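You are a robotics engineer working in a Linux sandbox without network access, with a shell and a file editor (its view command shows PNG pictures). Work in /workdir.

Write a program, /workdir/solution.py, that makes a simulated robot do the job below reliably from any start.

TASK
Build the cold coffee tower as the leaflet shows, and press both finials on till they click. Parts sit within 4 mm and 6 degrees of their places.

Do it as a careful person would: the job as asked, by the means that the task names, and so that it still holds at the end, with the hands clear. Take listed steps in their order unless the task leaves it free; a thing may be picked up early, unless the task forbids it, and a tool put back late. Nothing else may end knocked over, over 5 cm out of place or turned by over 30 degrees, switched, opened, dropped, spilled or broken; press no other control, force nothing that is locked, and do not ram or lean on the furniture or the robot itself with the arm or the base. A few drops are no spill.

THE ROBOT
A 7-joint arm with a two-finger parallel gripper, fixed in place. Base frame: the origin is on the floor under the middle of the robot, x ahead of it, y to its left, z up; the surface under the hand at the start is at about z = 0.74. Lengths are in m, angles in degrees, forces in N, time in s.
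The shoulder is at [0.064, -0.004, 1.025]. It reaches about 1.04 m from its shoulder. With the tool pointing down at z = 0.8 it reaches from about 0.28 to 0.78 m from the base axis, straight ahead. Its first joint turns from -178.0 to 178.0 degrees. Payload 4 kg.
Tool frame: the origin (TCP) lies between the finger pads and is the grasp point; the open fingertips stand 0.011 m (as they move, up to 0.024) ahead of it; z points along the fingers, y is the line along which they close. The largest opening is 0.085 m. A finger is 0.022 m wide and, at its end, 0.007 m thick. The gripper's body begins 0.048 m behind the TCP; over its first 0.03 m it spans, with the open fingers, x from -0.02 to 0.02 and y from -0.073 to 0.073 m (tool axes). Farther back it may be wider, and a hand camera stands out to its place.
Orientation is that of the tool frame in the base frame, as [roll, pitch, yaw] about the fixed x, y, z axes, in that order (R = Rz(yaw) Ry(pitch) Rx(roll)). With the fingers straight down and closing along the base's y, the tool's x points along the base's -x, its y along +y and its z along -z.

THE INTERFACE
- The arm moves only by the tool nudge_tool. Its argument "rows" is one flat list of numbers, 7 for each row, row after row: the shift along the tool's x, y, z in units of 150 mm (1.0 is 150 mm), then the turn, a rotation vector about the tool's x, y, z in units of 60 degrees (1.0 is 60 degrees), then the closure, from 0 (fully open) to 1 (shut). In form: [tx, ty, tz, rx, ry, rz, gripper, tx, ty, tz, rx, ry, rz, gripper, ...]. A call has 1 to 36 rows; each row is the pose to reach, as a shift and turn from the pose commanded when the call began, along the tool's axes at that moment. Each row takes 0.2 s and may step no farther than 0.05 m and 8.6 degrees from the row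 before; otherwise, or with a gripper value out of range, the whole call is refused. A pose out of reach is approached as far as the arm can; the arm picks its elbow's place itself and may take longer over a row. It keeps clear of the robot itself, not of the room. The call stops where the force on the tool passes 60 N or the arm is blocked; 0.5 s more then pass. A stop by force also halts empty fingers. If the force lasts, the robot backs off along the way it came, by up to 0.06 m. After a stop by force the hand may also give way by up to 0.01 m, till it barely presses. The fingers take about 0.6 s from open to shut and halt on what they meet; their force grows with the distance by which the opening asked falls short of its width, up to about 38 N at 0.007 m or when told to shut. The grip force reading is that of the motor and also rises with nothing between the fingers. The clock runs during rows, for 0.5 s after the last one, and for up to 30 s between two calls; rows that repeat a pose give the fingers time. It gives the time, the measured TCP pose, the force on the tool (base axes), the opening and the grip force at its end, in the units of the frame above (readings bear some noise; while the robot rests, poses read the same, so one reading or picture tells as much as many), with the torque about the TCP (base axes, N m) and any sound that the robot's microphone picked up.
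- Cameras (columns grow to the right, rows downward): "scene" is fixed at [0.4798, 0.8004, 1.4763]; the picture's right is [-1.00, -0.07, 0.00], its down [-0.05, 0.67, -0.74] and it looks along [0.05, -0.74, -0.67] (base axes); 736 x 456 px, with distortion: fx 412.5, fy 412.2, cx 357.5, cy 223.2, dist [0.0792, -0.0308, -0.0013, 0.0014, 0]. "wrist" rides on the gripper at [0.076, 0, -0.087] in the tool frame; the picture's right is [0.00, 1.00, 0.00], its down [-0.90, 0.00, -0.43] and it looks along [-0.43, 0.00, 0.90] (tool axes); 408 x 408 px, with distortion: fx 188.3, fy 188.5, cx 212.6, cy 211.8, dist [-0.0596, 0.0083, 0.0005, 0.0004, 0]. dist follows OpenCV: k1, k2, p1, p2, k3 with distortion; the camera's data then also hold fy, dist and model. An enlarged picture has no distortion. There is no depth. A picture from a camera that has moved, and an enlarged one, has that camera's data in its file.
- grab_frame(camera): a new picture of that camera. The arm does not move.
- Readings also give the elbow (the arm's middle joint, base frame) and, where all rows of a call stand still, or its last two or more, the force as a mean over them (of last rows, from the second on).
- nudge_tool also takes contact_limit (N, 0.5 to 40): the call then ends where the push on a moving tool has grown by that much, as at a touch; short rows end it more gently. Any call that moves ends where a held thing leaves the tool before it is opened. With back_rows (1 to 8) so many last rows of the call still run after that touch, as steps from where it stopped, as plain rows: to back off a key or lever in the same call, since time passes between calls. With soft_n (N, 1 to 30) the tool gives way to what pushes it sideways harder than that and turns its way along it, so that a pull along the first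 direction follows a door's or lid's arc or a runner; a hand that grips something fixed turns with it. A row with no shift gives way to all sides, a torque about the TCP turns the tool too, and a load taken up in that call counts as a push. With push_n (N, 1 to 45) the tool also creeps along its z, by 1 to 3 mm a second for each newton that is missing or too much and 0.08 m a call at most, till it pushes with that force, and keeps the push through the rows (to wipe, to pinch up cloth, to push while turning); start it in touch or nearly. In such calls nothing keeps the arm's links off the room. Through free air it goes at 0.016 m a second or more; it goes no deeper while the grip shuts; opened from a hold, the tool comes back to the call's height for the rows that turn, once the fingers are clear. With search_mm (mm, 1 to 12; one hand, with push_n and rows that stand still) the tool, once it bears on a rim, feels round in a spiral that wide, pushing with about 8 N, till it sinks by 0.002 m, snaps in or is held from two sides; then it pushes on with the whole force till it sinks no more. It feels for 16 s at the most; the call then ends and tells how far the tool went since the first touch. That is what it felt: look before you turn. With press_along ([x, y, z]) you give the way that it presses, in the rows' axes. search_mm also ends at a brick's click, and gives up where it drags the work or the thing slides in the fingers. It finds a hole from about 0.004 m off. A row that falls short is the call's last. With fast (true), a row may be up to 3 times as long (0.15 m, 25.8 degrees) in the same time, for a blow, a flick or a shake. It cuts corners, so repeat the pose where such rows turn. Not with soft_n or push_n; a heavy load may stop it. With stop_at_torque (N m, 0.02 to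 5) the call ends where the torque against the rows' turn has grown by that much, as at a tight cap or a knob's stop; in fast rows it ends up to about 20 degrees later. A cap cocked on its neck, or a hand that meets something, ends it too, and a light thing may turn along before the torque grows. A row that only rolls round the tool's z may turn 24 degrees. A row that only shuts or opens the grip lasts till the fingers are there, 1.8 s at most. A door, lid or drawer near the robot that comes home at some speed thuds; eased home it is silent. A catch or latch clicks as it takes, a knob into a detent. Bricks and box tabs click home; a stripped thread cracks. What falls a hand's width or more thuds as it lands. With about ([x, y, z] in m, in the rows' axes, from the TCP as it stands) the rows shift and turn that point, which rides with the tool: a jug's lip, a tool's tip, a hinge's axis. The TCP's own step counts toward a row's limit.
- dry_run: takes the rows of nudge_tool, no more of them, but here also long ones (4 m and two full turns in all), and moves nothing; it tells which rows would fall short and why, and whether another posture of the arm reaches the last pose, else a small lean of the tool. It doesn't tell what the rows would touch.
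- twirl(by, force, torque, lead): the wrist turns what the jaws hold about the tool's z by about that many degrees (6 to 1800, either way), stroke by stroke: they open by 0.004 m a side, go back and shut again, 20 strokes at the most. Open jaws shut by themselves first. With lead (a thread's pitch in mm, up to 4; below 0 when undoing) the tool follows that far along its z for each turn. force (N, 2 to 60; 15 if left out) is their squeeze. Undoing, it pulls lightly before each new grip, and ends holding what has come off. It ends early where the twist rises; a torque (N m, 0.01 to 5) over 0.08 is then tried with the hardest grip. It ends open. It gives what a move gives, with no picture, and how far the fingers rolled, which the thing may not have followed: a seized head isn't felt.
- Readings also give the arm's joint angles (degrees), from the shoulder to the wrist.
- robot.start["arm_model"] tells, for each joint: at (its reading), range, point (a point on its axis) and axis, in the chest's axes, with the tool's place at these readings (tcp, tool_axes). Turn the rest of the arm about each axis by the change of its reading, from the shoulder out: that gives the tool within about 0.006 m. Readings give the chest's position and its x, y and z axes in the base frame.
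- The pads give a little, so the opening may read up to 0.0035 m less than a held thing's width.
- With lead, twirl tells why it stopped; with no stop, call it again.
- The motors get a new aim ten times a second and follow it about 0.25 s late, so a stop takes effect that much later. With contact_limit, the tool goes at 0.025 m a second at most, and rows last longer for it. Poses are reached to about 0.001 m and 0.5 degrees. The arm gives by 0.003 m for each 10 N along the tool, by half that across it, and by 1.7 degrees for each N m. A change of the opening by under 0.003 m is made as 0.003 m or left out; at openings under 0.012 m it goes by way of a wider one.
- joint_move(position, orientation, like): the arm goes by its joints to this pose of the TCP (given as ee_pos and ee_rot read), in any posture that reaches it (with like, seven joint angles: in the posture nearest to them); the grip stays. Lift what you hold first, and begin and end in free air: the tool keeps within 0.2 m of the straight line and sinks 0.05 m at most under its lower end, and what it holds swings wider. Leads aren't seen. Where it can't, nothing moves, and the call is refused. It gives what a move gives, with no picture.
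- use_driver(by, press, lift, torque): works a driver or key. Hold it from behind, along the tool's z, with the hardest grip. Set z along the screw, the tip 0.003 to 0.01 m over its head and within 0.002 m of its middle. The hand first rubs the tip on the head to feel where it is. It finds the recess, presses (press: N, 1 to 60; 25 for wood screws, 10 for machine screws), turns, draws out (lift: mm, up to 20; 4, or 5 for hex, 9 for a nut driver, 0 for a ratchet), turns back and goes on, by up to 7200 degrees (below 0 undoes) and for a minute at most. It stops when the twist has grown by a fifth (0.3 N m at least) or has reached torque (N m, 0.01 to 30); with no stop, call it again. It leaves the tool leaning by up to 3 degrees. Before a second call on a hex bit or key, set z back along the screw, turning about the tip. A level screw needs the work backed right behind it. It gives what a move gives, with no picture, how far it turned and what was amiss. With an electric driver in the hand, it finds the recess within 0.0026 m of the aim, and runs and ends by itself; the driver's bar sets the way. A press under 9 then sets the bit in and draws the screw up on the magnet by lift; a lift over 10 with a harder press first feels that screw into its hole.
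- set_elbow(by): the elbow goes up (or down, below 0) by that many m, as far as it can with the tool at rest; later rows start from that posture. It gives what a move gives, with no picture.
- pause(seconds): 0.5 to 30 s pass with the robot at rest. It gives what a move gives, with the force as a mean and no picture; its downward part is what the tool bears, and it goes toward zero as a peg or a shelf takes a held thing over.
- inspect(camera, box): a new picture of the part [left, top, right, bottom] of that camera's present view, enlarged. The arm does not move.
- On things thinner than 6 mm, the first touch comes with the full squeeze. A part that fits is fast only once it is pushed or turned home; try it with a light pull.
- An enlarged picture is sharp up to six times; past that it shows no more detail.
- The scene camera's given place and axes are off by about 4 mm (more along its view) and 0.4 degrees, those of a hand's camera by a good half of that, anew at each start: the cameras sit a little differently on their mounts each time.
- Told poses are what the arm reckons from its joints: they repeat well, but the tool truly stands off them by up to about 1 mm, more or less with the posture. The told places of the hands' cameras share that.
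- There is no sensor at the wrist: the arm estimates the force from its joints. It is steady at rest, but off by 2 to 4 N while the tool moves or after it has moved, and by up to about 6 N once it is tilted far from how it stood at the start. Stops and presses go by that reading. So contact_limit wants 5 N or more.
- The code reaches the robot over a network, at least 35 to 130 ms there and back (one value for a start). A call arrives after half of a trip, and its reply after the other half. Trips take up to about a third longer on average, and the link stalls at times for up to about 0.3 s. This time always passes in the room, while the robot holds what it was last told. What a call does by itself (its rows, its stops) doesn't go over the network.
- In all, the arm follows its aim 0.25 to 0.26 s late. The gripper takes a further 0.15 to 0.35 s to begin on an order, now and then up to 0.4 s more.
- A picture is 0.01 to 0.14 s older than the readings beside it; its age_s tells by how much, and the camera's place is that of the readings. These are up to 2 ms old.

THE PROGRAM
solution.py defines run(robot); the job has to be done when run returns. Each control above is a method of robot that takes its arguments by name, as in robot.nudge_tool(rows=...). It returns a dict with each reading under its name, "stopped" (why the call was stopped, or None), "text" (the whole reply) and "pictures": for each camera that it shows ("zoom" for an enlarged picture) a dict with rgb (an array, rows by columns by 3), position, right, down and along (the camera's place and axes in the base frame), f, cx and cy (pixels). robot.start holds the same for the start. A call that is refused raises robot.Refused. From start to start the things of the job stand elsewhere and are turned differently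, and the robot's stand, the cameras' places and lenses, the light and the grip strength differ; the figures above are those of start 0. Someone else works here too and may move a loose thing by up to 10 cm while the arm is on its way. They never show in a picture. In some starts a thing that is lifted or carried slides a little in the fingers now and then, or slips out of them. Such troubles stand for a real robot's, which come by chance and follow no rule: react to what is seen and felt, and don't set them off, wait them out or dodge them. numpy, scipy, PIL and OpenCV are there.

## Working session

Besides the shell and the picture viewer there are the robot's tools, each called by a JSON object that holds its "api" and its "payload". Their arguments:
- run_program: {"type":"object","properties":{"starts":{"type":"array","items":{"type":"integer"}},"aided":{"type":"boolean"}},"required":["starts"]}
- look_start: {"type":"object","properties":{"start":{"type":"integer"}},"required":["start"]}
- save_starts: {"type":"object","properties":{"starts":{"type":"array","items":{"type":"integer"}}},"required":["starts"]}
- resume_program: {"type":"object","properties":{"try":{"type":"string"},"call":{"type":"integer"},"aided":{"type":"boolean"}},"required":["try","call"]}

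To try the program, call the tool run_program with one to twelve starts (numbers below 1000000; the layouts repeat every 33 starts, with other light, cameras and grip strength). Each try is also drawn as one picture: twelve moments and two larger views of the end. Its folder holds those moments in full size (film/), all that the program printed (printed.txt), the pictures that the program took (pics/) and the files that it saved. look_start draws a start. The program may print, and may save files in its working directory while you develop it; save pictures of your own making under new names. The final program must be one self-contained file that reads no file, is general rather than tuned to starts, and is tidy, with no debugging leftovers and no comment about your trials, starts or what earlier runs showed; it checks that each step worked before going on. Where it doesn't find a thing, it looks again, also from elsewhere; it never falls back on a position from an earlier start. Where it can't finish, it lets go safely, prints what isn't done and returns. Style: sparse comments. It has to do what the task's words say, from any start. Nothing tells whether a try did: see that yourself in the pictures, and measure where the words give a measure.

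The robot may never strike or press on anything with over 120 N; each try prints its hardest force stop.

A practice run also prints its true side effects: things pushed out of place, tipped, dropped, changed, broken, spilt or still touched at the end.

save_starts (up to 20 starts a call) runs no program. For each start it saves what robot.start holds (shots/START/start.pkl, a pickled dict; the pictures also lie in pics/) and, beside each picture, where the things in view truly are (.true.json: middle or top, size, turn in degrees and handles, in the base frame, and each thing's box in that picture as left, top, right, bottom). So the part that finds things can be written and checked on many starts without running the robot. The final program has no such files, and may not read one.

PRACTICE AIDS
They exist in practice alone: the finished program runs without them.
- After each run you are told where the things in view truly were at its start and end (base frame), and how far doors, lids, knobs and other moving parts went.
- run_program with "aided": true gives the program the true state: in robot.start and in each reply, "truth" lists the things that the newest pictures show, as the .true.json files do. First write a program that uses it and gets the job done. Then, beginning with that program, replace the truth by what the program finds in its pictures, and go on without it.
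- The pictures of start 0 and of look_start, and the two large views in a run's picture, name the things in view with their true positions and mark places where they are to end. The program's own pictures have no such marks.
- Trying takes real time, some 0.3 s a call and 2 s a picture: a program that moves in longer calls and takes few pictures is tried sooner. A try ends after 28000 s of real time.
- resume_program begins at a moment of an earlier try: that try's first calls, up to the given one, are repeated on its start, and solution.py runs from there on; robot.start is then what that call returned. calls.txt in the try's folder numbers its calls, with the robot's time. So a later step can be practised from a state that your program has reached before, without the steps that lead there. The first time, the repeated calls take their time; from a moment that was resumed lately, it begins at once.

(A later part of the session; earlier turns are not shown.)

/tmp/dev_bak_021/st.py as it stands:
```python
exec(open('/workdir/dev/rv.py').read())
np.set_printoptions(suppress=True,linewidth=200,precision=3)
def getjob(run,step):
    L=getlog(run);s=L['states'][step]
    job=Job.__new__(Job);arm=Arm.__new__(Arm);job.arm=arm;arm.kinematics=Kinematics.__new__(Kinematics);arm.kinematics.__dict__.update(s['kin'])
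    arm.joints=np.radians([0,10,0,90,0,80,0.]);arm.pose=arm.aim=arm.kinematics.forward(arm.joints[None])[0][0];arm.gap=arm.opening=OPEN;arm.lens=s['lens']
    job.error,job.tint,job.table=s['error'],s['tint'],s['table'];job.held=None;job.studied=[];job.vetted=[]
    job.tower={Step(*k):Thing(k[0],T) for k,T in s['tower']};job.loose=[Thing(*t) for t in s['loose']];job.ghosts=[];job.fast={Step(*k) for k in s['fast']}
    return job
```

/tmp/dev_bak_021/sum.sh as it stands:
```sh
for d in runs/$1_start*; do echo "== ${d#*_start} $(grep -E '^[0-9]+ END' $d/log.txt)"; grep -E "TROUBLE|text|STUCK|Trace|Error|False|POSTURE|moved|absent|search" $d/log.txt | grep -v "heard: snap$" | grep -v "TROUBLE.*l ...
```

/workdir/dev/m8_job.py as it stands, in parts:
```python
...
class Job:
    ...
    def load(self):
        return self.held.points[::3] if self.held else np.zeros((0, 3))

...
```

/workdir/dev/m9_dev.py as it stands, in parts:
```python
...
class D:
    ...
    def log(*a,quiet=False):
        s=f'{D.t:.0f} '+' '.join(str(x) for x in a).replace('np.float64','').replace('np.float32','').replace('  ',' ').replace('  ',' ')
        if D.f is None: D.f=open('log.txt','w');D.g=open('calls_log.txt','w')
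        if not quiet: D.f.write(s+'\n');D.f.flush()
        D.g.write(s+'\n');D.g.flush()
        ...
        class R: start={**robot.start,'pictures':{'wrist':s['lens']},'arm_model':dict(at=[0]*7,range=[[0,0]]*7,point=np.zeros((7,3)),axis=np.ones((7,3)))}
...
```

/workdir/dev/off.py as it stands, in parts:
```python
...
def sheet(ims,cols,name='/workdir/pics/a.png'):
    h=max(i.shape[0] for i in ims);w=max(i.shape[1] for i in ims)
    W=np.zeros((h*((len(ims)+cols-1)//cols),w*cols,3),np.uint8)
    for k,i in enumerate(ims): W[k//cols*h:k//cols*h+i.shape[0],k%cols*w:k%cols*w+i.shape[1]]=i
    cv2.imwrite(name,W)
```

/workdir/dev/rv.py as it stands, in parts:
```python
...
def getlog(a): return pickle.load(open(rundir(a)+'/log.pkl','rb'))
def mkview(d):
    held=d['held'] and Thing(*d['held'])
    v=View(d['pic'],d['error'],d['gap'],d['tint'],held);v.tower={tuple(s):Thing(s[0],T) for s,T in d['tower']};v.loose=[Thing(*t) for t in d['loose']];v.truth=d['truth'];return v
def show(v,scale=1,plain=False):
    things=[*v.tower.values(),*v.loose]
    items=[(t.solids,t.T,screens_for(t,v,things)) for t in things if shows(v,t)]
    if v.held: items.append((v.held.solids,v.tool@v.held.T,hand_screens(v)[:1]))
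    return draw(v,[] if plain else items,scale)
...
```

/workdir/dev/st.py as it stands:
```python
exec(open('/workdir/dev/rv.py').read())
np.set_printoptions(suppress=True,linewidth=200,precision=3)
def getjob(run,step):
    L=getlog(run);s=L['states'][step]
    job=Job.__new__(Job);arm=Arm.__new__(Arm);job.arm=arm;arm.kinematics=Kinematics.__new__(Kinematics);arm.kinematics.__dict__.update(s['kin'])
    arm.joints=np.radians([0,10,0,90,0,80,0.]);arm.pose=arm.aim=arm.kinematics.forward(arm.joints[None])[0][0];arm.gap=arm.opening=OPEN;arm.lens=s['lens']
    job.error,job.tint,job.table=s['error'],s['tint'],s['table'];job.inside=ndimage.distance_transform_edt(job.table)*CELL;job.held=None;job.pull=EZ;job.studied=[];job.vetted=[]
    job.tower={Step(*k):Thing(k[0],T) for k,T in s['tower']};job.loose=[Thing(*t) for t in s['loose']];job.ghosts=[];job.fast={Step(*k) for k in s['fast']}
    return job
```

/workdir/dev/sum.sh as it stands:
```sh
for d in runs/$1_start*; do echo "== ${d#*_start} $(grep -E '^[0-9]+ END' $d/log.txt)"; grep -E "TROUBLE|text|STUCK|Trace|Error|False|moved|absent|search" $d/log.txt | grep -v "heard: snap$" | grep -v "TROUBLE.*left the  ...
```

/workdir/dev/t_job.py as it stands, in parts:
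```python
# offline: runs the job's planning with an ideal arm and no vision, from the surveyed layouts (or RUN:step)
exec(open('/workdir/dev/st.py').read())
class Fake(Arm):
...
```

{"api": "run_program", "payload": {"starts": [100,101,102,103,104,105,106,107,108,109,110,111], "aided": true}}

```text
start 100: the program ran to its end; ended at 606 s after 351 calls; force stops 0; side effects: none; picture: runs/025_start100/film.png
truly, at the start (base frame, m): tower base middle [0.448, -0.04, 0.76], turned -93.0 degrees; medium post middle [0.603, 0.386, 0.812], turned -96.0 degrees; medium post middle [0.599, 0.336, 0.812], turned -96.0 degrees; tower shelf middle [0.408, 0.147, 0.746], turned 15.0 degrees; short post middle [0.678, 0.467, 0.78], turned 93.0 degrees; short post middle [0.32, 0.276, 0.78], turned -43.0 degrees; tower shelf middle [0.449, 0.307, 0.746], turned 33.0 degrees; long post middle [0.613, 0.485, 0.824], turned -96.0 degrees; long post middle [0.608, 0.436, 0.824], turned -96.0 degrees; tower shelf middle [0.415, 0.469, 0.746], turned -22.0 degrees; small carafe middle [0.554, -0.289, 0.776], turned 83.0 degrees; china funnel middle [0.663, -0.029, 0.772], turned -94.0 degrees; amber beaker middle [0.318, 0.001, 0.778], turned 170.0 degrees; grounds basket middle [0.612, 0.08, 0.768], turned -22.0 degrees; spreader disc middle [0.631, -0.441, 0.748], turned 97.0 degrees; drip valve middle [0.657, -0.106, 0.769], turned 108.0 degrees
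truly, at the end (base frame, m): tower base middle [0.448, -0.04, 0.76], turned -93.0 degrees; medium post middle [0.451, 0.03, 0.822], turned -89.0 degrees; medium post middle [0.444, -0.11, 0.822], turned -114.0 degrees; tower shelf middle [0.448, -0.04, 0.92], turned -93.0 degrees; short post middle [0.451, 0.03, 0.904], turned 120.0 degrees; short post middle [0.444, -0.109, 0.904], turned -101.0 degrees; tower shelf middle [0.448, -0.039, 0.858], turned -93.0 degrees; long post middle [0.452, 0.029, 0.998], turned 180.0 degrees; long post middle [0.444, -0.11, 0.998], turned -127.0 degrees; tower shelf middle [0.532, -0.065, 0.761], turned -85.0 degrees; small carafe middle [0.447, -0.04, 0.798], turned 142.0 degrees; china funnel middle [0.449, -0.039, 0.864], turned -65.0 degrees; amber beaker middle [0.449, -0.04, 0.949], turned 178.0 degrees; grounds basket middle [0.45, -0.039, 0.971], turned -15.0 degrees; spreader disc middle [0.451, -0.039, 1.001], turned 93.0 degrees; drip valve middle [0.657, -0.106, 0.769], turned 108.0 degrees
shelf: stopped in row 4: the held thing left the tool; the commanded pose is now the measured one
short post: the held thing left the tool; the commanded pose is now the measured one
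shelf: no way to take the shelf
shelf: no way to take the shelf
shelf: no way to take the shelf
shelf: no way to take the shelf
shelf: no way to take the shelf
shelf: no way to take the shelf
shelf: no way to take the shelf
shelf: no way to take the shelf
shelf: no way to take the shelf
shelf: no way to take the shelf
shelf: no way to take the shelf
shelf: no way to take the shelf
STUCK the shelf failed too often

start 101: the program ran to its end; ended at 735 s after 401 calls; force stops 0; side effects: none; picture: runs/025_start101/film.png
truly, at the start (base frame, m): tower base middle [0.467, -0.046, 0.76], turned -88.0 degrees; medium post middle [0.569, 0.261, 0.812], turned -78.0 degrees; medium post middle [0.58, 0.213, 0.812], turned -78.0 degrees; tower shelf middle [0.361, 0.114, 0.746], turned 3.0 degrees; short post middle [0.473, 0.452, 0.78], turned -150.0 degrees; short post middle [0.477, -0.221, 0.78], turned -19.0 degrees; tower shelf middle [0.381, 0.191, 0.746], turned 0.0 degrees; long post middle [0.549, 0.359, 0.824], turned -78.0 degrees; long post middle [0.559, 0.31, 0.824], turned -78.0 degrees; tower shelf middle [0.389, 0.296, 0.746], turned 15.0 degrees; small carafe middle [0.321, -0.017, 0.776], turned -138.0 degrees; china funnel middle [0.598, -0.039, 0.766], turned -150.0 degrees; amber beaker middle [0.595, -0.134, 0.778], turned -1.0 degrees; grounds basket middle [0.304, -0.339, 0.768], turned 172.0 degrees; spreader disc middle [0.301, -0.508, 0.748], turned -104.0 degrees; drip valve middle [0.443, -0.433, 0.764], turned -77.0 degrees
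truly, at the end (base frame, m): tower base middle [0.467, -0.046, 0.76], turned -88.0 degrees; medium post middle [0.465, 0.024, 0.822], turned -78.0 degrees; medium post middle [0.469, -0.116, 0.822], turned -80.0 degrees; tower shelf middle [0.468, -0.046, 1.047], turned -88.0 degrees; short post middle [0.465, 0.024, 0.904], turned -161.0 degrees; tower shelf middle [0.467, -0.046, 0.92], turned -88.0 degrees; long post middle [0.465, 0.024, 0.998], turned -133.0 degrees; long post middle [0.469, -0.116, 0.998], turned -150.0 degrees; tower shelf middle [0.467, -0.045, 0.858], turned -88.0 degrees; small carafe middle [0.466, -0.045, 0.798], turned -136.0 degrees; china funnel middle [0.466, -0.044, 0.864], turned -133.0 degrees; amber beaker middle [0.467, -0.046, 0.949], turned 19.0 degrees; grounds basket middle [0.466, -0.045, 0.971], turned -120.0 degrees; spreader disc middle [0.466, -0.045, 1.001], turned -71.0 degrees; drip valve middle [0.467, -0.046, 1.05], turned -71.0 degrees; water flask middle [0.467, -0.047, 1.1], turned 65.0 degrees

start 102: the program ran to its end; ended at 777 s after 449 calls; force stops 0; side effects: none; picture: runs/025_start102/film.png
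truly, at the start (base frame, m): tower base middle [0.486, -0.105, 0.76], turned -95.0 degrees; medium post middle [0.555, 0.224, 0.812], turned -76.0 degrees; medium post middle [0.567, 0.175, 0.812], turned -76.0 degrees; tower shelf middle [0.39, 0.055, 0.746], turned -2.0 degrees; short post middle [0.326, 0.131, 0.792], turned -151.0 degrees; short post middle [0.64, -0.028, 0.78], turned 155.0 degrees; tower shelf middle [0.384, 0.138, 0.746], turned 5.0 degrees; long post middle [0.531, 0.321, 0.824], turned -76.0 degrees; long post middle [0.543, 0.273, 0.824], turned -76.0 degrees; tower shelf middle [0.34, 0.233, 0.746], turned 0.0 degrees; small carafe middle [0.407, -0.28, 0.776], turned -103.0 degrees; china funnel middle [0.412, -0.373, 0.766], turned 130.0 degrees; amber beaker middle [0.617, -0.104, 0.778], turned 103.0 degrees; grounds basket middle [0.302, -0.372, 0.768], turned 146.0 degrees; spreader disc middle [0.376, -0.501, 0.748], turned -34.0 degrees; drip valve middle [0.625, -0.561, 0.764], turned -129.0 degrees
truly, at the end (base frame, m): tower base middle [0.486, -0.105, 0.76], turned -95.0 degrees; medium post middle [0.491, -0.035, 0.822], turned -121.0 degrees; medium post middle [0.48, -0.175, 0.822], turned -147.0 degrees; tower shelf middle [0.486, -0.105, 1.047], turned -95.0 degrees; short post middle [0.491, -0.035, 0.904], turned -153.0 degrees; short post middle [0.48, -0.174, 0.904], turned 157.0 degrees; tower shelf middle [0.486, -0.105, 0.92], turned -94.0 degrees; long post middle [0.492, -0.035, 0.998], turned -83.0 degrees; long post middle [0.48, -0.174, 0.998], turned -83.0 degrees; tower shelf middle [0.486, -0.105, 0.858], turned -95.0 degrees; small carafe middle [0.486, -0.103, 0.798], turned -70.0 degrees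; china funnel middle [0.486, -0.104, 0.864], turned -178.0 degrees; amber beaker middle [0.486, -0.105, 0.949], turned 88.0 degrees; grounds basket middle [0.486, -0.104, 0.971], turned 102.0 degrees; spreader disc middle [0.486, -0.104, 1.001], turned 51.0 degrees; drip valve middle [0.485, -0.104, 1.05], turned -58.0 degrees
basket: the fingers missed the basket
basket: stopped in row 3: the held thing left the tool; the commanded pose is now the measured one

start 103: the program ran to its end; ended at 859 s after 477 calls; force stops 0; side effects: none; picture: runs/025_start103/film.png
truly, at the start (base frame, m): tower base middle [0.532, -0.082, 0.76], turned 168.0 degrees; medium post middle [0.704, 0.167, 0.812], turned -83.0 degrees; medium post middle [0.71, 0.117, 0.812], turned -83.0 degrees; tower shelf middle [0.537, 0.06, 0.746], turned -3.0 degrees; short post middle [0.588, 0.064, 0.792], turned 122.0 degrees; short post middle [0.482, 0.055, 0.792], turned -71.0 degrees; tower shelf middle [0.485, 0.137, 0.746], turned 1.0 degrees; long post middle [0.693, 0.266, 0.824], turned -83.0 degrees; long post middle [0.699, 0.216, 0.824], turned -83.0 degrees; tower shelf middle [0.456, 0.423, 0.746], turned 79.0 degrees; small carafe middle [0.56, -0.25, 0.776], turned -93.0 degrees; china funnel middle [0.444, -0.253, 0.766], turned -93.0 degrees; amber beaker middle [0.589, -0.432, 0.778], turned 11.0 degrees; grounds basket middle [0.471, -0.542, 0.768], turned -160.0 degrees; spreader disc middle [0.803, -0.402, 0.748], turned 70.0 degrees; drip valve middle [0.773, -0.124, 0.764], turned -89.0 degrees
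truly, at the end (base frame, m): tower base middle [0.532, -0.082, 0.76], turned 168.0 degrees; medium post middle [0.464, -0.068, 0.822], turned -69.0 degrees; medium post middle [0.601, -0.096, 0.822], turned -135.0 degrees; tower shelf middle [0.532, -0.082, 0.92], turned -12.0 degrees; short post middle [0.601, -0.096, 0.904], turned 104.0 degrees; short post middle [0.464, -0.068, 0.904], turned -84.0 degrees; tower shelf middle [0.533, -0.082, 1.047], turned -12.0 degrees; long post middle [0.464, -0.068, 0.998], turned -133.0 degrees; long post middle [0.601, -0.096, 0.998], turned -85.0 degrees; tower shelf middle [0.532, -0.082, 0.858], turned -11.0 degrees; small carafe middle [0.533, -0.082, 0.798], turned -95.0 degrees; china funnel middle [0.532, -0.083, 0.864], turned -61.0 degrees; amber beaker middle [0.533, -0.084, 0.949], turned -1.0 degrees; grounds basket middle [0.533, -0.084, 0.971], turned -152.0 degrees; spreader disc middle [0.533, -0.084, 1.001], turned 58.0 degrees; drip valve middle [0.532, -0.082, 1.05], turned -122.0 degrees
shelf: stopped in row 4: the held thing left the tool; the commanded pose is now the measured one
basket: the fingers missed the basket
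lid: the held thing left the tool; the commanded pose is now the measured one

start 104: the program ran to its end; ended at 736 s after 399 calls; force stops 0; side effects: none; picture: runs/025_start104/film.png
truly, at the start (base frame, m): tower base middle [0.461, -0.127, 0.76], turned -88.0 degrees; medium post middle [0.544, 0.208, 0.812], turned -83.0 degrees; medium post middle [0.55, 0.159, 0.812], turned -83.0 degrees; tower shelf middle [0.302, 0.07, 0.746], turned -2.0 degrees; short post middle [0.427, 0.16, 0.792], turned -179.0 degrees; short post middle [0.349, 0.267, 0.763], turned 98.0 degrees; tower shelf middle [0.341, 0.153, 0.746], turned 4.0 degrees; long post middle [0.532, 0.308, 0.824], turned -83.0 degrees; long post middle [0.538, 0.258, 0.824], turned -83.0 degrees; tower shelf middle [0.314, 0.269, 0.746], turned 8.0 degrees; small carafe middle [0.237, -0.166, 0.776], turned -148.0 degrees; china funnel middle [0.602, -0.375, 0.766], turned -153.0 degrees; amber beaker middle [0.484, -0.587, 0.778], turned -165.0 degrees; grounds basket middle [0.273, -0.531, 0.768], turned -172.0 degrees; spreader disc middle [0.352, -0.417, 0.748], turned -159.0 degrees; drip valve middle [0.381, -0.301, 0.764], turned -35.0 degrees
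truly, at the end (base frame, m): tower base middle [0.461, -0.127, 0.76], turned -88.0 degrees; medium post middle [0.458, -0.057, 0.822], turned -94.0 degrees; medium post middle [0.464, -0.197, 0.822], turned -86.0 degrees; tower shelf middle [0.461, -0.127, 0.858], turned -88.0 degrees; short post middle [0.464, -0.197, 0.904], turned 93.0 degrees; short post middle [0.458, -0.057, 0.904], turned 60.0 degrees; tower shelf middle [0.461, -0.127, 1.047], turned -87.0 degrees; long post middle [0.458, -0.058, 0.998], turned -88.0 degrees; long post middle [0.464, -0.197, 0.998], turned -91.0 degrees; tower shelf middle [0.461, -0.127, 0.92], turned -88.0 degrees; small carafe middle [0.46, -0.126, 0.798], turned -147.0 degrees; china funnel middle [0.46, -0.127, 0.864], turned 168.0 degrees; amber beaker middle [0.461, -0.128, 0.949], turned -164.0 degrees; grounds basket middle [0.46, -0.128, 0.971], turned -170.0 degrees; spreader disc middle [0.459, -0.128, 1.001], turned -157.0 degrees; drip valve middle [0.461, -0.128, 1.05], turned 22.0 degrees

start 105: the program ran to its end; ended at 439 s after 227 calls; force stops 0; side effects: none; picture: runs/025_start105/film.png
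truly, at the start (base frame, m): tower base middle [0.442, -0.061, 0.76], turned 2.0 degrees; medium post middle [0.549, 0.21, 0.812], turned -92.0 degrees; medium post middle [0.547, 0.16, 0.812], turned -92.0 degrees; tower shelf middle [0.39, 0.071, 0.746], turned 0.0 degrees; short post middle [0.582, -0.142, 0.78], turned -41.0 degrees; short post middle [0.64, 0.351, 0.78], turned -9.0 degrees; tower shelf middle [0.401, 0.152, 0.746], turned -1.0 degrees; long post middle [0.552, 0.31, 0.824], turned -92.0 degrees; long post middle [0.55, 0.26, 0.824], turned -92.0 degrees; tower shelf middle [0.387, 0.228, 0.746], turned -1.0 degrees; small carafe middle [0.288, -0.236, 0.776], turned 57.0 degrees; china funnel middle [0.283, -0.143, 0.766], turned 133.0 degrees; amber beaker middle [0.541, -0.291, 0.795], turned 68.0 degrees; grounds basket middle [0.395, -0.282, 0.768], turned 170.0 degrees; spreader disc middle [0.305, -0.342, 0.748], turned -176.0 degrees; drip valve middle [0.391, -0.388, 0.764], turned -129.0 degrees
truly, at the end (base frame, m): tower base middle [0.442, -0.061, 0.76], turned 2.0 degrees; medium post middle [0.512, -0.058, 0.822], turned -101.0 degrees; medium post middle [0.372, -0.064, 0.822], turned -91.0 degrees; tower shelf middle [0.443, -0.061, 0.858], turned 2.0 degrees; short post middle [0.372, -0.064, 0.904], turned -73.0 degrees; short post middle [0.691, -0.127, 0.751], turned -9.0 degrees; tower shelf middle [0.401, 0.152, 0.746], turned -1.0 degrees; long post middle [0.552, 0.31, 0.824], turned -92.0 degrees; long post middle [0.55, 0.26, 0.824], turned -92.0 degrees; tower shelf middle [0.387, 0.228, 0.746], turned -1.0 degrees; small carafe middle [0.442, -0.06, 0.798], turned 65.0 degrees; china funnel middle [0.443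, -0.061, 0.864], turned 142.0 degrees; amber beaker middle [0.541, -0.291, 0.795], turned 68.0 degrees; grounds basket middle [0.395, -0.282, 0.768], turned 170.0 degrees; spreader disc middle [0.305, -0.342, 0.748], turned -176.0 degrees; drip valve middle [0.391, -0.388, 0.764], turned -129.0 degrees
short post: the held thing left the tool; the commanded pose is now the measured one
short post: no way to take the short post
short post: no way to take the short post
short post: no way to take the short post
short post: no way to take the short post
short post: no way to take the short post
short post: no way to take the short post
short post: no way to take the short post
short post: no way to take the short post
STUCK the short post failed too often

start 106: the program ran to its end; ended at 519 s after 308 calls; force stops 0; side effects: none; picture: runs/025_start106/film.png
truly, at the start (base frame, m): tower base middle [0.52, -0.11, 0.76], turned -90.0 degrees; medium post middle [0.626, 0.214, 0.812], turned -79.0 degrees; medium post middle [0.636, 0.165, 0.812], turned -79.0 degrees; tower shelf middle [0.411, 0.071, 0.746], turned 168.0 degrees; short post middle [0.43, 0.335, 0.78], turned -53.0 degrees; short post middle [0.511, 0.15, 0.78], turned -163.0 degrees; tower shelf middle [0.37, -0.081, 0.746], turned -65.0 degrees; long post middle [0.607, 0.312, 0.824], turned -79.0 degrees; long post middle [0.617, 0.263, 0.824], turned -79.0 degrees; tower shelf middle [0.391, 0.175, 0.746], turned -2.0 degrees; small carafe middle [0.492, -0.32, 0.776], turned -91.0 degrees; china funnel middle [0.681, -0.214, 0.766], turned -158.0 degrees; amber beaker middle [0.417, -0.488, 0.778], turned -153.0 degrees; grounds basket middle [0.468, -0.619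, 0.768], turned -35.0 degrees; spreader disc middle [0.382, -0.541, 0.748], turned 103.0 degrees; drip valve middle [0.749, -0.468, 0.764], turned -64.0 degrees
truly, at the end (base frame, m): tower base middle [0.52, -0.11, 0.76], turned -90.0 degrees; medium post middle [0.52, -0.04, 0.822], turned -113.0 degrees; medium post middle [0.52, -0.18, 0.822], turned -79.0 degrees; tower shelf middle [0.521, -0.111, 0.92], turned 90.0 degrees; short post middle [0.52, -0.041, 0.904], turned -105.0 degrees; short post middle [0.52, -0.18, 0.904], turned -176.0 degrees; tower shelf middle [0.37, -0.081, 0.746], turned -65.0 degrees; long post middle [0.61, 0.291, 0.825], turned -77.0 degrees; long post middle [0.52, -0.18, 0.998], turned -80.0 degrees; tower shelf middle [0.52, -0.11, 0.858], turned -90.0 degrees; small carafe middle [0.521, -0.109, 0.798], turned -89.0 degrees; china funnel middle [0.521, -0.111, 0.864], turned 169.0 degrees; amber beaker middle [0.521, -0.112, 0.949], turned -145.0 degrees; grounds basket middle [0.521, -0.113, 0.971], turned -24.0 degrees; spreader disc middle [0.521, -0.114, 1.001], turned 118.0 degrees; drip valve middle [0.749, -0.468, 0.764], turned -64.0 degrees
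long post: the held thing left the tool; the commanded pose is now the measured one
STUCK the long post is not to be found

start 107: the program ran to its end; ended at 817 s after 443 calls; force stops 0; side effects: none; picture: runs/025_start107/film.png
truly, at the start (base frame, m): tower base middle [0.509, 0.031, 0.76], turned 5.0 degrees; medium post middle [0.608, 0.335, 0.812], turned -87.0 degrees; medium post middle [0.61, 0.285, 0.812], turned -87.0 degrees; tower shelf middle [0.442, 0.189, 0.746], turned 2.0 degrees; short post middle [0.563, 0.3, 0.751], turned 176.0 degrees; short post middle [0.55, 0.139, 0.751], turned 119.0 degrees; tower shelf middle [0.423, 0.284, 0.746], turned 2.0 degrees; long post middle [0.603, 0.434, 0.824], turned -87.0 degrees; long post middle [0.605, 0.384, 0.824], turned -87.0 degrees; tower shelf middle [0.462, 0.379, 0.746], turned 4.0 degrees; small carafe middle [0.445, -0.293, 0.776], turned -163.0 degrees; china funnel middle [0.342, -0.275, 0.766], turned -55.0 degrees; amber beaker middle [0.469, -0.21, 0.767], turned 93.0 degrees; grounds basket middle [0.346, -0.012, 0.768], turned -114.0 degrees; spreader disc middle [0.74, -0.352, 0.748], turned -171.0 degrees; drip valve middle [0.563, -0.463, 0.764], turned 109.0 degrees
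truly, at the end (base frame, m): tower base middle [0.509, 0.031, 0.76], turned 5.0 degrees; medium post middle [0.578, 0.037, 0.822], turned -96.0 degrees; medium post middle [0.439, 0.024, 0.822], turned -69.0 degrees; tower shelf middle [0.509, 0.031, 0.858], turned 5.0 degrees; short post middle [0.578, 0.037, 0.904], turned -95.0 degrees; short post middle [0.439, 0.024, 0.904], turned 47.0 degrees; tower shelf middle [0.509, 0.03, 0.92], turned 5.0 degrees; long post middle [0.578, 0.037, 0.998], turned -138.0 degrees; long post middle [0.44, 0.024, 0.998], turned -119.0 degrees; tower shelf middle [0.509, 0.03, 1.047], turned 5.0 degrees; small carafe middle [0.508, 0.031, 0.798], turned -90.0 degrees; china funnel middle [0.51, 0.03, 0.864], turned -49.0 degrees; amber beaker middle [0.508, 0.029, 0.949], turned -81.0 degrees; grounds basket middle [0.508, 0.028, 0.971], turned -137.0 degrees; spreader disc middle [0.508, 0.028, 1.001], turned 179.0 degrees; drip valve middle [0.509, 0.029, 1.05], turned 121.0 degrees
finial: the held thing left the tool; the commanded pose is now the measured one

start 108: the program ran to its end; ended at 782 s after 442 calls; force stops 0; side effects: none; picture: runs/025_start108/film.png
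truly, at the start (base frame, m): tower base middle [0.468, -0.009, 0.76], turned -90.0 degrees; medium post middle [0.547, 0.339, 0.812], turned -88.0 degrees; medium post middle [0.549, 0.289, 0.812], turned -88.0 degrees; tower shelf middle [0.326, 0.005, 0.746], turned 68.0 degrees; short post middle [0.318, 0.036, 0.792], turned -167.0 degrees; short post middle [0.316, 0.296, 0.78], turned -132.0 degrees; tower shelf middle [0.342, 0.215, 0.746], turned -11.0 degrees; long post middle [0.544, 0.438, 0.824], turned -88.0 degrees; long post middle [0.546, 0.389, 0.824], turned -88.0 degrees; tower shelf middle [0.45, 0.424, 0.746], turned -86.0 degrees; small carafe middle [0.597, -0.08, 0.776], turned -180.0 degrees; china funnel middle [0.386, -0.295, 0.766], turned 6.0 degrees; amber beaker middle [0.333, -0.034, 0.79], turned 57.0 degrees; grounds basket middle [0.371, -0.502, 0.768], turned 11.0 degrees; spreader disc middle [0.25, -0.168, 0.748], turned -131.0 degrees; drip valve middle [0.417, -0.219, 0.764], turned 155.0 degrees
truly, at the end (base frame, m): tower base middle [0.468, -0.009, 0.76], turned -90.0 degrees; medium post middle [0.468, 0.061, 0.822], turned -98.0 degrees; medium post middle [0.468, -0.079, 0.822], turned -158.0 degrees; tower shelf middle [0.469, -0.009, 1.047], turned 90.0 degrees; short post middle [0.468, -0.079, 0.904], turned -172.0 degrees; short post middle [0.468, 0.061, 0.904], turned 171.0 degrees; tower shelf middle [0.469, -0.009, 0.92], turned -90.0 degrees; long post middle [0.468, 0.061, 0.998], turned -91.0 degrees; long post middle [0.468, -0.079, 0.998], turned -161.0 degrees; tower shelf middle [0.468, -0.01, 0.858], turned -90.0 degrees; small carafe middle [0.467, -0.01, 0.798], turned 163.0 degrees; china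 funnel middle [0.469, -0.01, 0.864], turned -177.0 degrees; amber beaker middle [0.469, -0.01, 0.949], turned 51.0 degrees; grounds basket middle [0.47, -0.01, 0.971], turned 110.0 degrees; spreader disc middle [0.469, -0.01, 1.001], turned -72.0 degrees; drip valve middle [0.47, -0.01, 1.05], turned -128.0 degrees
funnel: the held thing left the tool; the commanded pose is now the measured one

start 109: the program ran to its end; ended at 743 s after 398 calls; force stops 0; side effects: none; picture: runs/025_start109/film.png
truly, at the start (base frame, m): tower base middle [0.632, 0.078, 0.76], turned 4.0 degrees; medium post middle [0.653, 0.345, 0.812], turned -96.0 degrees; medium post middle [0.648, 0.296, 0.812], turned -96.0 degrees; tower shelf middle [0.426, 0.008, 0.746], turned 83.0 degrees; short post middle [0.513, 0.416, 0.792], turned 129.0 degrees; short post middle [0.386, 0.119, 0.78], turned 10.0 degrees; tower shelf middle [0.49, 0.345, 0.746], turned 0.0 degrees; long post middle [0.664, 0.445, 0.824], turned -96.0 degrees; long post middle [0.659, 0.395, 0.824], turned -96.0 degrees; tower shelf middle [0.47, 0.441, 0.746], turned -12.0 degrees; small carafe middle [0.394, -0.135, 0.776], turned -172.0 degrees; china funnel middle [0.846, -0.284, 0.766], turned 38.0 degrees; amber beaker middle [0.416, 0.056, 0.79], turned -174.0 degrees; grounds basket middle [0.789, -0.157, 0.768], turned -92.0 degrees; spreader disc middle [0.51, -0.414, 0.748], turned 76.0 degrees; drip valve middle [0.429, -0.347, 0.764], turned -35.0 degrees
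truly, at the end (base frame, m): tower base middle [0.632, 0.078, 0.76], turned 4.0 degrees; medium post middle [0.702, 0.083, 0.822], turned -108.0 degrees; medium post middle [0.562, 0.074, 0.822], turned -76.0 degrees; tower shelf middle [0.632, 0.079, 1.047], turned -176.0 degrees; short post middle [0.562, 0.074, 0.904], turned 127.0 degrees; short post middle [0.702, 0.083, 0.904], turned 26.0 degrees; tower shelf middle [0.632, 0.079, 0.858], turned 4.0 degrees; long post middle [0.702, 0.084, 0.998], turned -146.0 degrees; long post middle [0.562, 0.074, 0.998], turned -111.0 degrees; tower shelf middle [0.632, 0.079, 0.92], turned -176.0 degrees; small carafe middle [0.632, 0.078, 0.798], turned -125.0 degrees; china funnel middle [0.633, 0.08, 0.864], turned 100.0 degrees; amber beaker middle [0.633, 0.08, 0.949], turned 165.0 degrees; grounds basket middle [0.633, 0.081, 0.971], turned -42.0 degrees; spreader disc middle [0.634, 0.081, 1.001], turned 139.0 degrees; drip valve middle [0.632, 0.08, 1.05], turned -10.0 degrees

start 110: the program ran to its end; ended at 723 s after 399 calls; force stops 0; side effects: none; picture: runs/025_start110/film.png
truly, at the start (base frame, m): tower base middle [0.52, -0.06, 0.76], turned -90.0 degrees; medium post middle [0.659, 0.22, 0.812], turned -86.0 degrees; medium post middle [0.662, 0.17, 0.812], turned -86.0 degrees; tower shelf middle [0.365, 0.02, 0.746], turned 73.0 degrees; short post middle [0.615, -0.05, 0.78], turned -97.0 degrees; short post middle [0.679, 0.388, 0.78], turned 91.0 degrees; tower shelf middle [0.505, 0.493, 0.746], turned 12.0 degrees; long post middle [0.653, 0.32, 0.824], turned -86.0 degrees; long post middle [0.656, 0.27, 0.824], turned -86.0 degrees; tower shelf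 middle [0.384, 0.303, 0.746], turned -59.0 degrees; small carafe middle [0.461, -0.24, 0.776], turned -78.0 degrees; china funnel middle [0.438, -0.379, 0.766], turned -126.0 degrees; amber beaker middle [0.379, -0.083, 0.778], turned -94.0 degrees; grounds basket middle [0.335, -0.163, 0.768], turned -9.0 degrees; spreader disc middle [0.704, -0.392, 0.748], turned 26.0 degrees; drip valve middle [0.481, -0.598, 0.764], turned 25.0 degrees
truly, at the end (base frame, m): tower base middle [0.52, -0.06, 0.76], turned -90.0 degrees; medium post middle [0.52, 0.01, 0.822], turned -84.0 degrees; medium post middle [0.52, -0.13, 0.822], turned -153.0 degrees; tower shelf middle [0.521, -0.06, 1.047], turned 90.0 degrees; short post middle [0.52, -0.13, 0.904], turned -111.0 degrees; short post middle [0.52, 0.01, 0.904], turned 17.0 degrees; tower shelf middle [0.521, -0.06, 0.92], turned -90.0 degrees; long post middle [0.52, 0.01, 0.998], turned -155.0 degrees; long post middle [0.521, -0.13, 0.998], turned -91.0 degrees; tower shelf middle [0.521, -0.06, 0.858], turned -90.0 degrees; small carafe middle [0.519, -0.061, 0.798], turned -34.0 degrees; china funnel middle [0.522, -0.06, 0.864], turned -52.0 degrees; amber beaker middle [0.521, -0.06, 0.949], turned -101.0 degrees; grounds basket middle [0.522, -0.06, 0.971], turned 40.0 degrees; spreader disc middle [0.522, -0.06, 1.001], turned 27.0 degrees; drip valve middle [0.521, -0.06, 1.05], turned 102.0 degrees

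start 111: the program ran to its end; ended at 751 s after 415 calls; force stops 0; side effects: none; picture: runs/025_start111/film.png
truly, at the start (base frame, m): tower base middle [0.567, -0.067, 0.76], turned -88.0 degrees; medium post middle [0.678, 0.298, 0.812], turned -87.0 degrees; medium post middle [0.68, 0.249, 0.812], turned -87.0 degrees; tower shelf middle [0.522, 0.11, 0.746], turned -1.0 degrees; short post middle [0.762, 0.17, 0.751], turned 116.0 degrees; short post middle [0.402, 0.044, 0.78], turned -21.0 degrees; tower shelf middle [0.502, 0.193, 0.746], turned 3.0 degrees; long post middle [0.673, 0.398, 0.824], turned -87.0 degrees; long post middle [0.676, 0.348, 0.824], turned -87.0 degrees; tower shelf middle [0.453, 0.352, 0.746], turned 7.0 degrees; small carafe middle [0.72, -0.082, 0.776], turned -170.0 degrees; china funnel middle [0.72, -0.189, 0.758], turned 112.0 degrees; amber beaker middle [0.744, -0.42, 0.778], turned 71.0 degrees; grounds basket middle [0.5, -0.224, 0.768], turned -157.0 degrees; spreader disc middle [0.446, -0.481, 0.748], turned 82.0 degrees; drip valve middle [0.552, -0.397, 0.764], turned -111.0 degrees
truly, at the end (base frame, m): tower base middle [0.567, -0.067, 0.76], turned -88.0 degrees; medium post middle [0.564, 0.003, 0.822], turned -71.0 degrees; medium post middle [0.57, -0.137, 0.822], turned -81.0 degrees; tower shelf middle [0.567, -0.067, 1.047], turned -88.0 degrees; short post middle [0.564, 0.003, 0.904], turned 55.0 degrees; short post middle [0.57, -0.137, 0.904], turned -28.0 degrees; tower shelf middle [0.567, -0.066, 0.92], turned -87.0 degrees; long post middle [0.564, 0.003, 0.998], turned -86.0 degrees; long post middle [0.57, -0.137, 0.998], turned -97.0 degrees; tower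 shelf middle [0.567, -0.067, 0.858], turned -88.0 degrees; small carafe middle [0.565, -0.067, 0.798], turned -128.0 degrees; china funnel middle [0.567, -0.068, 0.864], turned -152.0 degrees; amber beaker middle [0.567, -0.067, 0.949], turned 67.0 degrees; grounds basket middle [0.567, -0.068, 0.971], turned -163.0 degrees; spreader disc middle [0.567, -0.069, 1.001], turned 161.0 degrees; drip valve middle [0.567, -0.068, 1.05], turned -62.0 degrees
```

```bash
cd /workdir; sed -i 's/|POSTURE//' dev/sum.sh; bash dev/sum.sh 025 8
```

```text
== 100 606 END 14 0 real 1129 cpu 116
176  text: stopped in row 4: the held thing left the tool
285  text: heard: thud | stopped: the held thing left the tool
537 TROUBLE no way to take the shelf
606 STUCK the shelf failed too often
== 101 735 END 20 2 real 1290 cpu 101
== 102 777 END 20 2 real 1439 cpu 99
354 TROUBLE the fingers missed the basket
375  text: stopped in row 3: the held thing left the tool
== 103 859 END 20 2 real 1427 cpu 113
181  text: stopped in row 4: the held thing left the tool
388 TROUBLE the fingers missed the basket
748  text: heard: thud | stopped: the held thing left the tool
783  search all ['lid']
== 104 736 END 20 2 real 1306 cpu 91
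== 105 438 END 7 0 real 880 cpu 126
278  text: heard: thud | stopped: the held thing left the tool
303 TROUBLE no way to take the short post
438 STUCK the short post failed too often
== 106 518 END 13 0 real 947 cpu 75
446  text: stopped: the held thing left the tool
455  search all ['long post']
518 STUCK the long post is not to be found
== 107 817 END 20 2 real 1460 cpu 122
629  text: heard: thud | stopped: the held thing left the tool
== 108 782 END 20 2 real 1405 cpu 109
224  text: heard: thud | stopped: the held thing left the tool
== 109 743 END 20 2 real 1305 cpu 95
== 110 723 END 20 2 real 1308 cpu 102
== 111 751 END 20 2 real 1343 cpu 98
```

```bash
cd /workdir; export OMP_NUM_THREADS=1 OPENBLAS_NUM_THREADS=1
grep -E "^(17[0-9]|18[0-9]|19[0-9]|20[0-9]) " runs/025_start100/log.txt | cut -c1-140 | head -12; echo; grep -E "^(27[0-9]|28[0-9]|29[0-9]|30[0-9]) " runs/025_start105/log.txt | cut -c1-140 | head -14
python3 - <<'E'
import cv2,glob,numpy as np
ims=[]
for s,box in ((100,(230,90,480,300)),(105,(230,90,480,300)),(106,(130,130,380,340))):
    f=sorted(glob.glob(f'/workdir/runs/025_start{s}/film/*.png'))[-1];im=cv2.imread(f);print(im.shape)
E
cat > /tmp/g.py <<'E'
exec(open('/workdir/dev/st.py').read())
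ims=[]
for run,kind in (('025_start100','tower shelf'),('025_start105','short post'),('025_start106','long post')):
    L=getlog(run);n=len(L['views']);print(n)
    idx={'025_start100':[n-1,n-2],'025_start105':[n-1,n-2],'025_start106':[n-15,n-14]}[run]
    for i in idx: im=show(mkview(L['views'][i]),.8,True);cv2.putText(im,f'{run[9:]} {i}',(3,16),0,.6,(0,0,255),2);ims.append(im)
sheet(ims,3)
E
python3 /tmp/g.py
```

```text
176  text: stopped in row 4: the held thing left the tool; the commanded pose is now the measured one
176 TROUBLE stopped in row 4: the held thing left the tool; the commanded pose is now the measured one
183  tower (-0.4 -0.4 0.5 -0.0) [0. 0.] base0.31/190 cara0.45/127 medi0.15/58 medi0.15/69 base0.42/237 cara0.31/145 medi0.27/86 medi0.30/94
186  tower (-0.1 -0.3 0.4 0.0) [-0.5 0. ] shel0.03/239 cara0.42/66 medi0.23/29 medi0.28/34 base0.44/159
186  presence shelf s0.04 g-0.9 n7534 v29 true(84.6 -25.4 -97.0) tilt 21/0
190  tower (-0.1 0.1 -0.4 0.0) [0.4 0.3] shel0.04/235 cara0.42/66 medi0.28/34 medi0.22/29 base0.44/164
190  presence shelf s0.04 g-1.1 n6987 v30 true(84.3 -25.8 -97.0) tilt 21/0
190  seek ['shelf'] [ 0.446 -0.08 0.76 ] 0.16
195  found shelf [ 0.533 -0.064 0.747] 2 0.29 3.31 0.63 6278
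195  take shelf c2.5 lean 0 [ 0. 0. 22.] q [38. 46. 0. 96. 0. 38. -5.]
206  relocate shelf s0.51 [ 0.2 0.2 -0. ] 0.1deg v33 true(-0.6 -0.4 0.0) tilt 0/0
208  relocate shelf s0.41 [-0. 0.2 -0. ] 0.0deg v34 true(-0.6 -0.5 0.0) tilt 0/0

278  text: heard: thud | stopped: the held thing left the tool; the commanded pose is now the measured one
278 TROUBLE the held thing left the tool; the commanded pose is now the measured one
285  tower (-0.2 -0.1 -0.8 0.0) [ 0. -0.] base0.41/117 cara0.44/28 medi0.00/0 medi0.27/33 funn0.60/86 shel0.48/116 base0.39/117 cara0.22/30 
285  presence medium post s0.00 g2.0 n16 v42 true(-0.4 -0.1 0.0) tilt 0/0
289  tower (0.6 -0.3 0.9 -0.4) [ 0. -0.] shor0.12/62 medi0.00/0 shel0.26/116 funn0.48/175 cara0.00/0 base0.55/122
289  presence short post s0.13 g-0.3 n961 v43 true(-140.5 -5.4 0.0) tilt 0/0
292  tower (-0.9 -0.6 -0.9 0.2) [-1. -0.4] shor0.06/183 medi0.36/37 shel0.47/123 funn0.38/174 cara0.00/0 base0.57/24
292  presence short post s0.06 g-2.7 n3029 v44 true(-138.7 -4.4 0.0) tilt 0/0
292  seek ['short post'] [ 0.526 -0.046 0.76 ] 0.16
297  found short post [ 0.691 -0.127 0.751] 90 0.32 2.39 1.02 523
297  seek ['short post'] [ 0.691 -0.127 0.751] 0.06288261171537356
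303  found short post [ 0.691 -0.127 0.75 ] 89 0.48 3.29 0.45 7013
303 TROUBLE no way to take the short post
303  seek ['short post'] [ 0.691 -0.127 0.76 ] 0.16
(400, 640, 3)
(400, 640, 3)
(400, 640, 3)
101
79
92
```

View /workdir/pics/a.png

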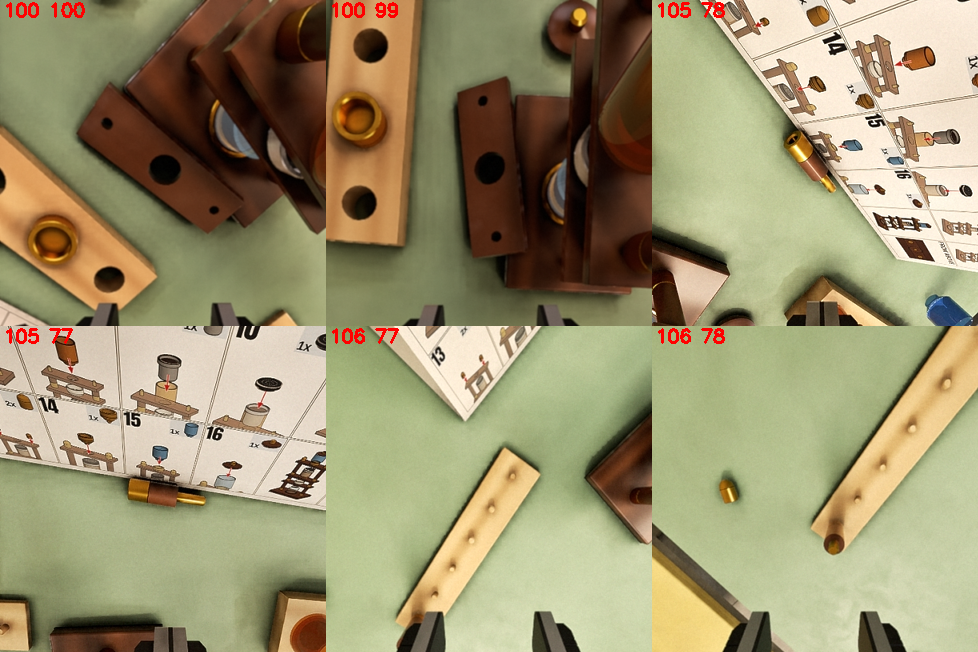

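```bash
cd /workdir; export OMP_NUM_THREADS=1 OPENBLAS_NUM_THREADS=1; cat > dev/drift.py <<'E'
# offsets (mm, along/across the base; tilt) of the centre parts from the base's middle at the end
import sys,glob,pickle,numpy as np
N=['small carafe','china funnel','amber beaker','grounds basket','spreader disc','drip valve','water flask','flask lid']
print(N)
for f in sorted(sum((glob.glob(f'/workdir/runs/{a}_*/log.pkl') for a in sys.argv[1:]),[])):
    L=pickle.load(open(f,'rb'));T={}
    for v in L['views']:
        for t in v['truth']: T[t['name']]=t
    if 'tower base' not in T: continue
    b=T['tower base'];a=np.radians(b['turn'] if 'turn' in b else b['yaw']);R=np.array([[np.cos(a),np.sin(a)],[-np.sin(a),np.cos(a)]]);out=[]
    for n in N:
        if n in T:
            d=R@(np.array(T[n]['centre'])-b['centre'])[:2]*1e3
            out.append(f"{d[0]:4.1f},{d[1]:4.1f}/{T[n]['tilt']:.0f}" if np.abs(d).max()<12 else '     -     ')
    print(f.split('/')[-2][9:].ljust(4),' | '.join(out))
E
python3 -c "
import pickle;L=pickle.load(open('/workdir/runs/025_start106/log.pkl','rb'));print(L['views'][-1]['truth'][0])"; python3 dev/drift.py 021 025
```

```text
{'name': 'tower base', 'centre': [0.52, -0.11, 0.76], 'size': [0.2, 0.13, 0.04], 'yaw': -90.0, 'tilt': 0, 'foot_top_z': [0.74, 0.78]}
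['small carafe', 'china funnel', 'amber beaker', 'grounds basket', 'spreader disc', 'drip valve', 'water flask', 'flask lid']
34   -0.9,-1.1/0 |  0.0, 0.0/0 | -1.0,-0.1/0 | -1.1, 1.9/0 | -0.1, 2.0/0 |  0.0, 0.0/0
35   -1.0, 0.0/0 |  1.0, 1.0/0 |  1.0, 1.0/0 |  3.1, 1.9/0 |  4.1, 1.9/0 |  2.0, 0.9/0
41   -0.9, 1.1/0 |  0.1, 1.0/0 |      -      |      -      |      -      |      -     
42   -0.0,-2.0/0 |  0.0, 0.0/0 | -0.0,-1.0/0 |  1.0,-2.0/0 |  1.0,-2.0/0 |  1.0,-2.0/0
45   -1.0,-1.0/0 |  0.0, 0.0/0 |  1.0,-1.0/0 | -0.0,-1.0/0 | -0.1,-2.0/0 |  2.0,-1.1/0
48   -1.0, 0.0/0 | -1.0,-1.0/0 |  0.0,-1.0/0 |  0.0, 0.0/0 |  0.0,-1.0/0 |  0.0, 0.0/0
50   -1.3,-0.6/0 | -0.9, 0.3/0 | -1.3,-0.6/0 | -2.5,-1.2/0 | -3.5,-0.9/0 | -2.5,-1.2/0
55    0.1, 1.0/0 |  1.0,-0.1/0 |  1.9,-1.2/0 |  1.9,-1.2/0 |  2.0,-0.2/0 |  1.9,-1.2/0
60   -0.1,-1.0/0 |  1.0,-0.1/0 |  0.9,-1.1/0 |  1.9,-1.1/0 |  2.9,-2.2/0 |  1.9,-1.1/0
63    0.0, 0.0/0 |  0.0, 0.0/0 | -1.0, 0.1/0 | -0.9, 1.1/0 | -1.9, 1.2/0 | -2.0, 0.2/0
65   -1.0, 0.1/0 |  0.0, 0.0/0 |  0.9,-1.1/0 |  0.9,-1.1/0 |  1.9,-2.1/0 |  1.1, 0.9/0
71   -1.0,-1.0/0 | -0.0,-1.0/0 |  1.0,-1.0/0 |      -      |      -      |      -     
100   0.1,-1.0/0 | -1.1, 0.9/0 | -0.1, 1.0/0 | -1.1, 1.9/0 | -1.2, 2.9/0 |      -     
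101  -1.0,-1.0/0 | -2.0,-0.9/0 |  0.0, 0.0/0 | -1.0,-1.0/0 | -1.0,-1.0/0 |  0.0, 0.0/0
102  -2.0,-0.2/0 | -1.0,-0.1/0 |  0.0, 0.0/0 | -1.0,-0.1/0 | -1.0,-0.1/0 | -0.9,-1.1/0
103  -1.0,-0.2/0 | -0.2, 1.0/0 | -1.4, 1.7/0 | -1.4, 1.7/0 | -1.4, 1.7/0 |  0.0, 0.0/0
104  -1.0,-1.0/0 | -0.0,-1.0/0 |  1.0,-0.0/0 |  1.0,-1.0/0 |  0.9,-2.0/0 |  1.0,-0.0/0
105   0.0, 1.0/0 |  1.0,-0.0/0 |      -      |      -      |      -      |      -     
106  -1.0, 1.0/0 |  1.0, 1.0/0 |  2.0, 1.0/0 |  3.0, 1.0/0 |  4.0, 1.0/0 |      -     
107  -1.0, 0.1/0 |  0.9,-1.1/0 | -1.2,-1.9/0 | -1.3,-2.9/0 | -1.3,-2.9/0 | -0.2,-2.0/0
108   1.0,-1.0/0 |  1.0, 1.0/0 |  1.0, 1.0/0 |  1.0, 2.0/0 |  1.0, 1.0/0 |  1.0, 2.0/0
109   0.0, 0.0/0 |  1.1, 1.9/0 |  1.1, 1.9/0 |  1.2, 2.9/0 |  2.2, 2.9/0 |  0.1, 2.0/0
110   1.0,-1.0/0 |  0.0, 2.0/0 |  0.0, 1.0/0 |  0.0, 2.0/0 |  0.0, 2.0/0 |  0.0, 1.0/0
111  -0.1,-2.0/0 |  1.0,-0.0/0 |  0.0, 0.0/0 |  1.0,-0.0/0 |  2.0,-0.1/0 |  1.0,-0.0/0
```

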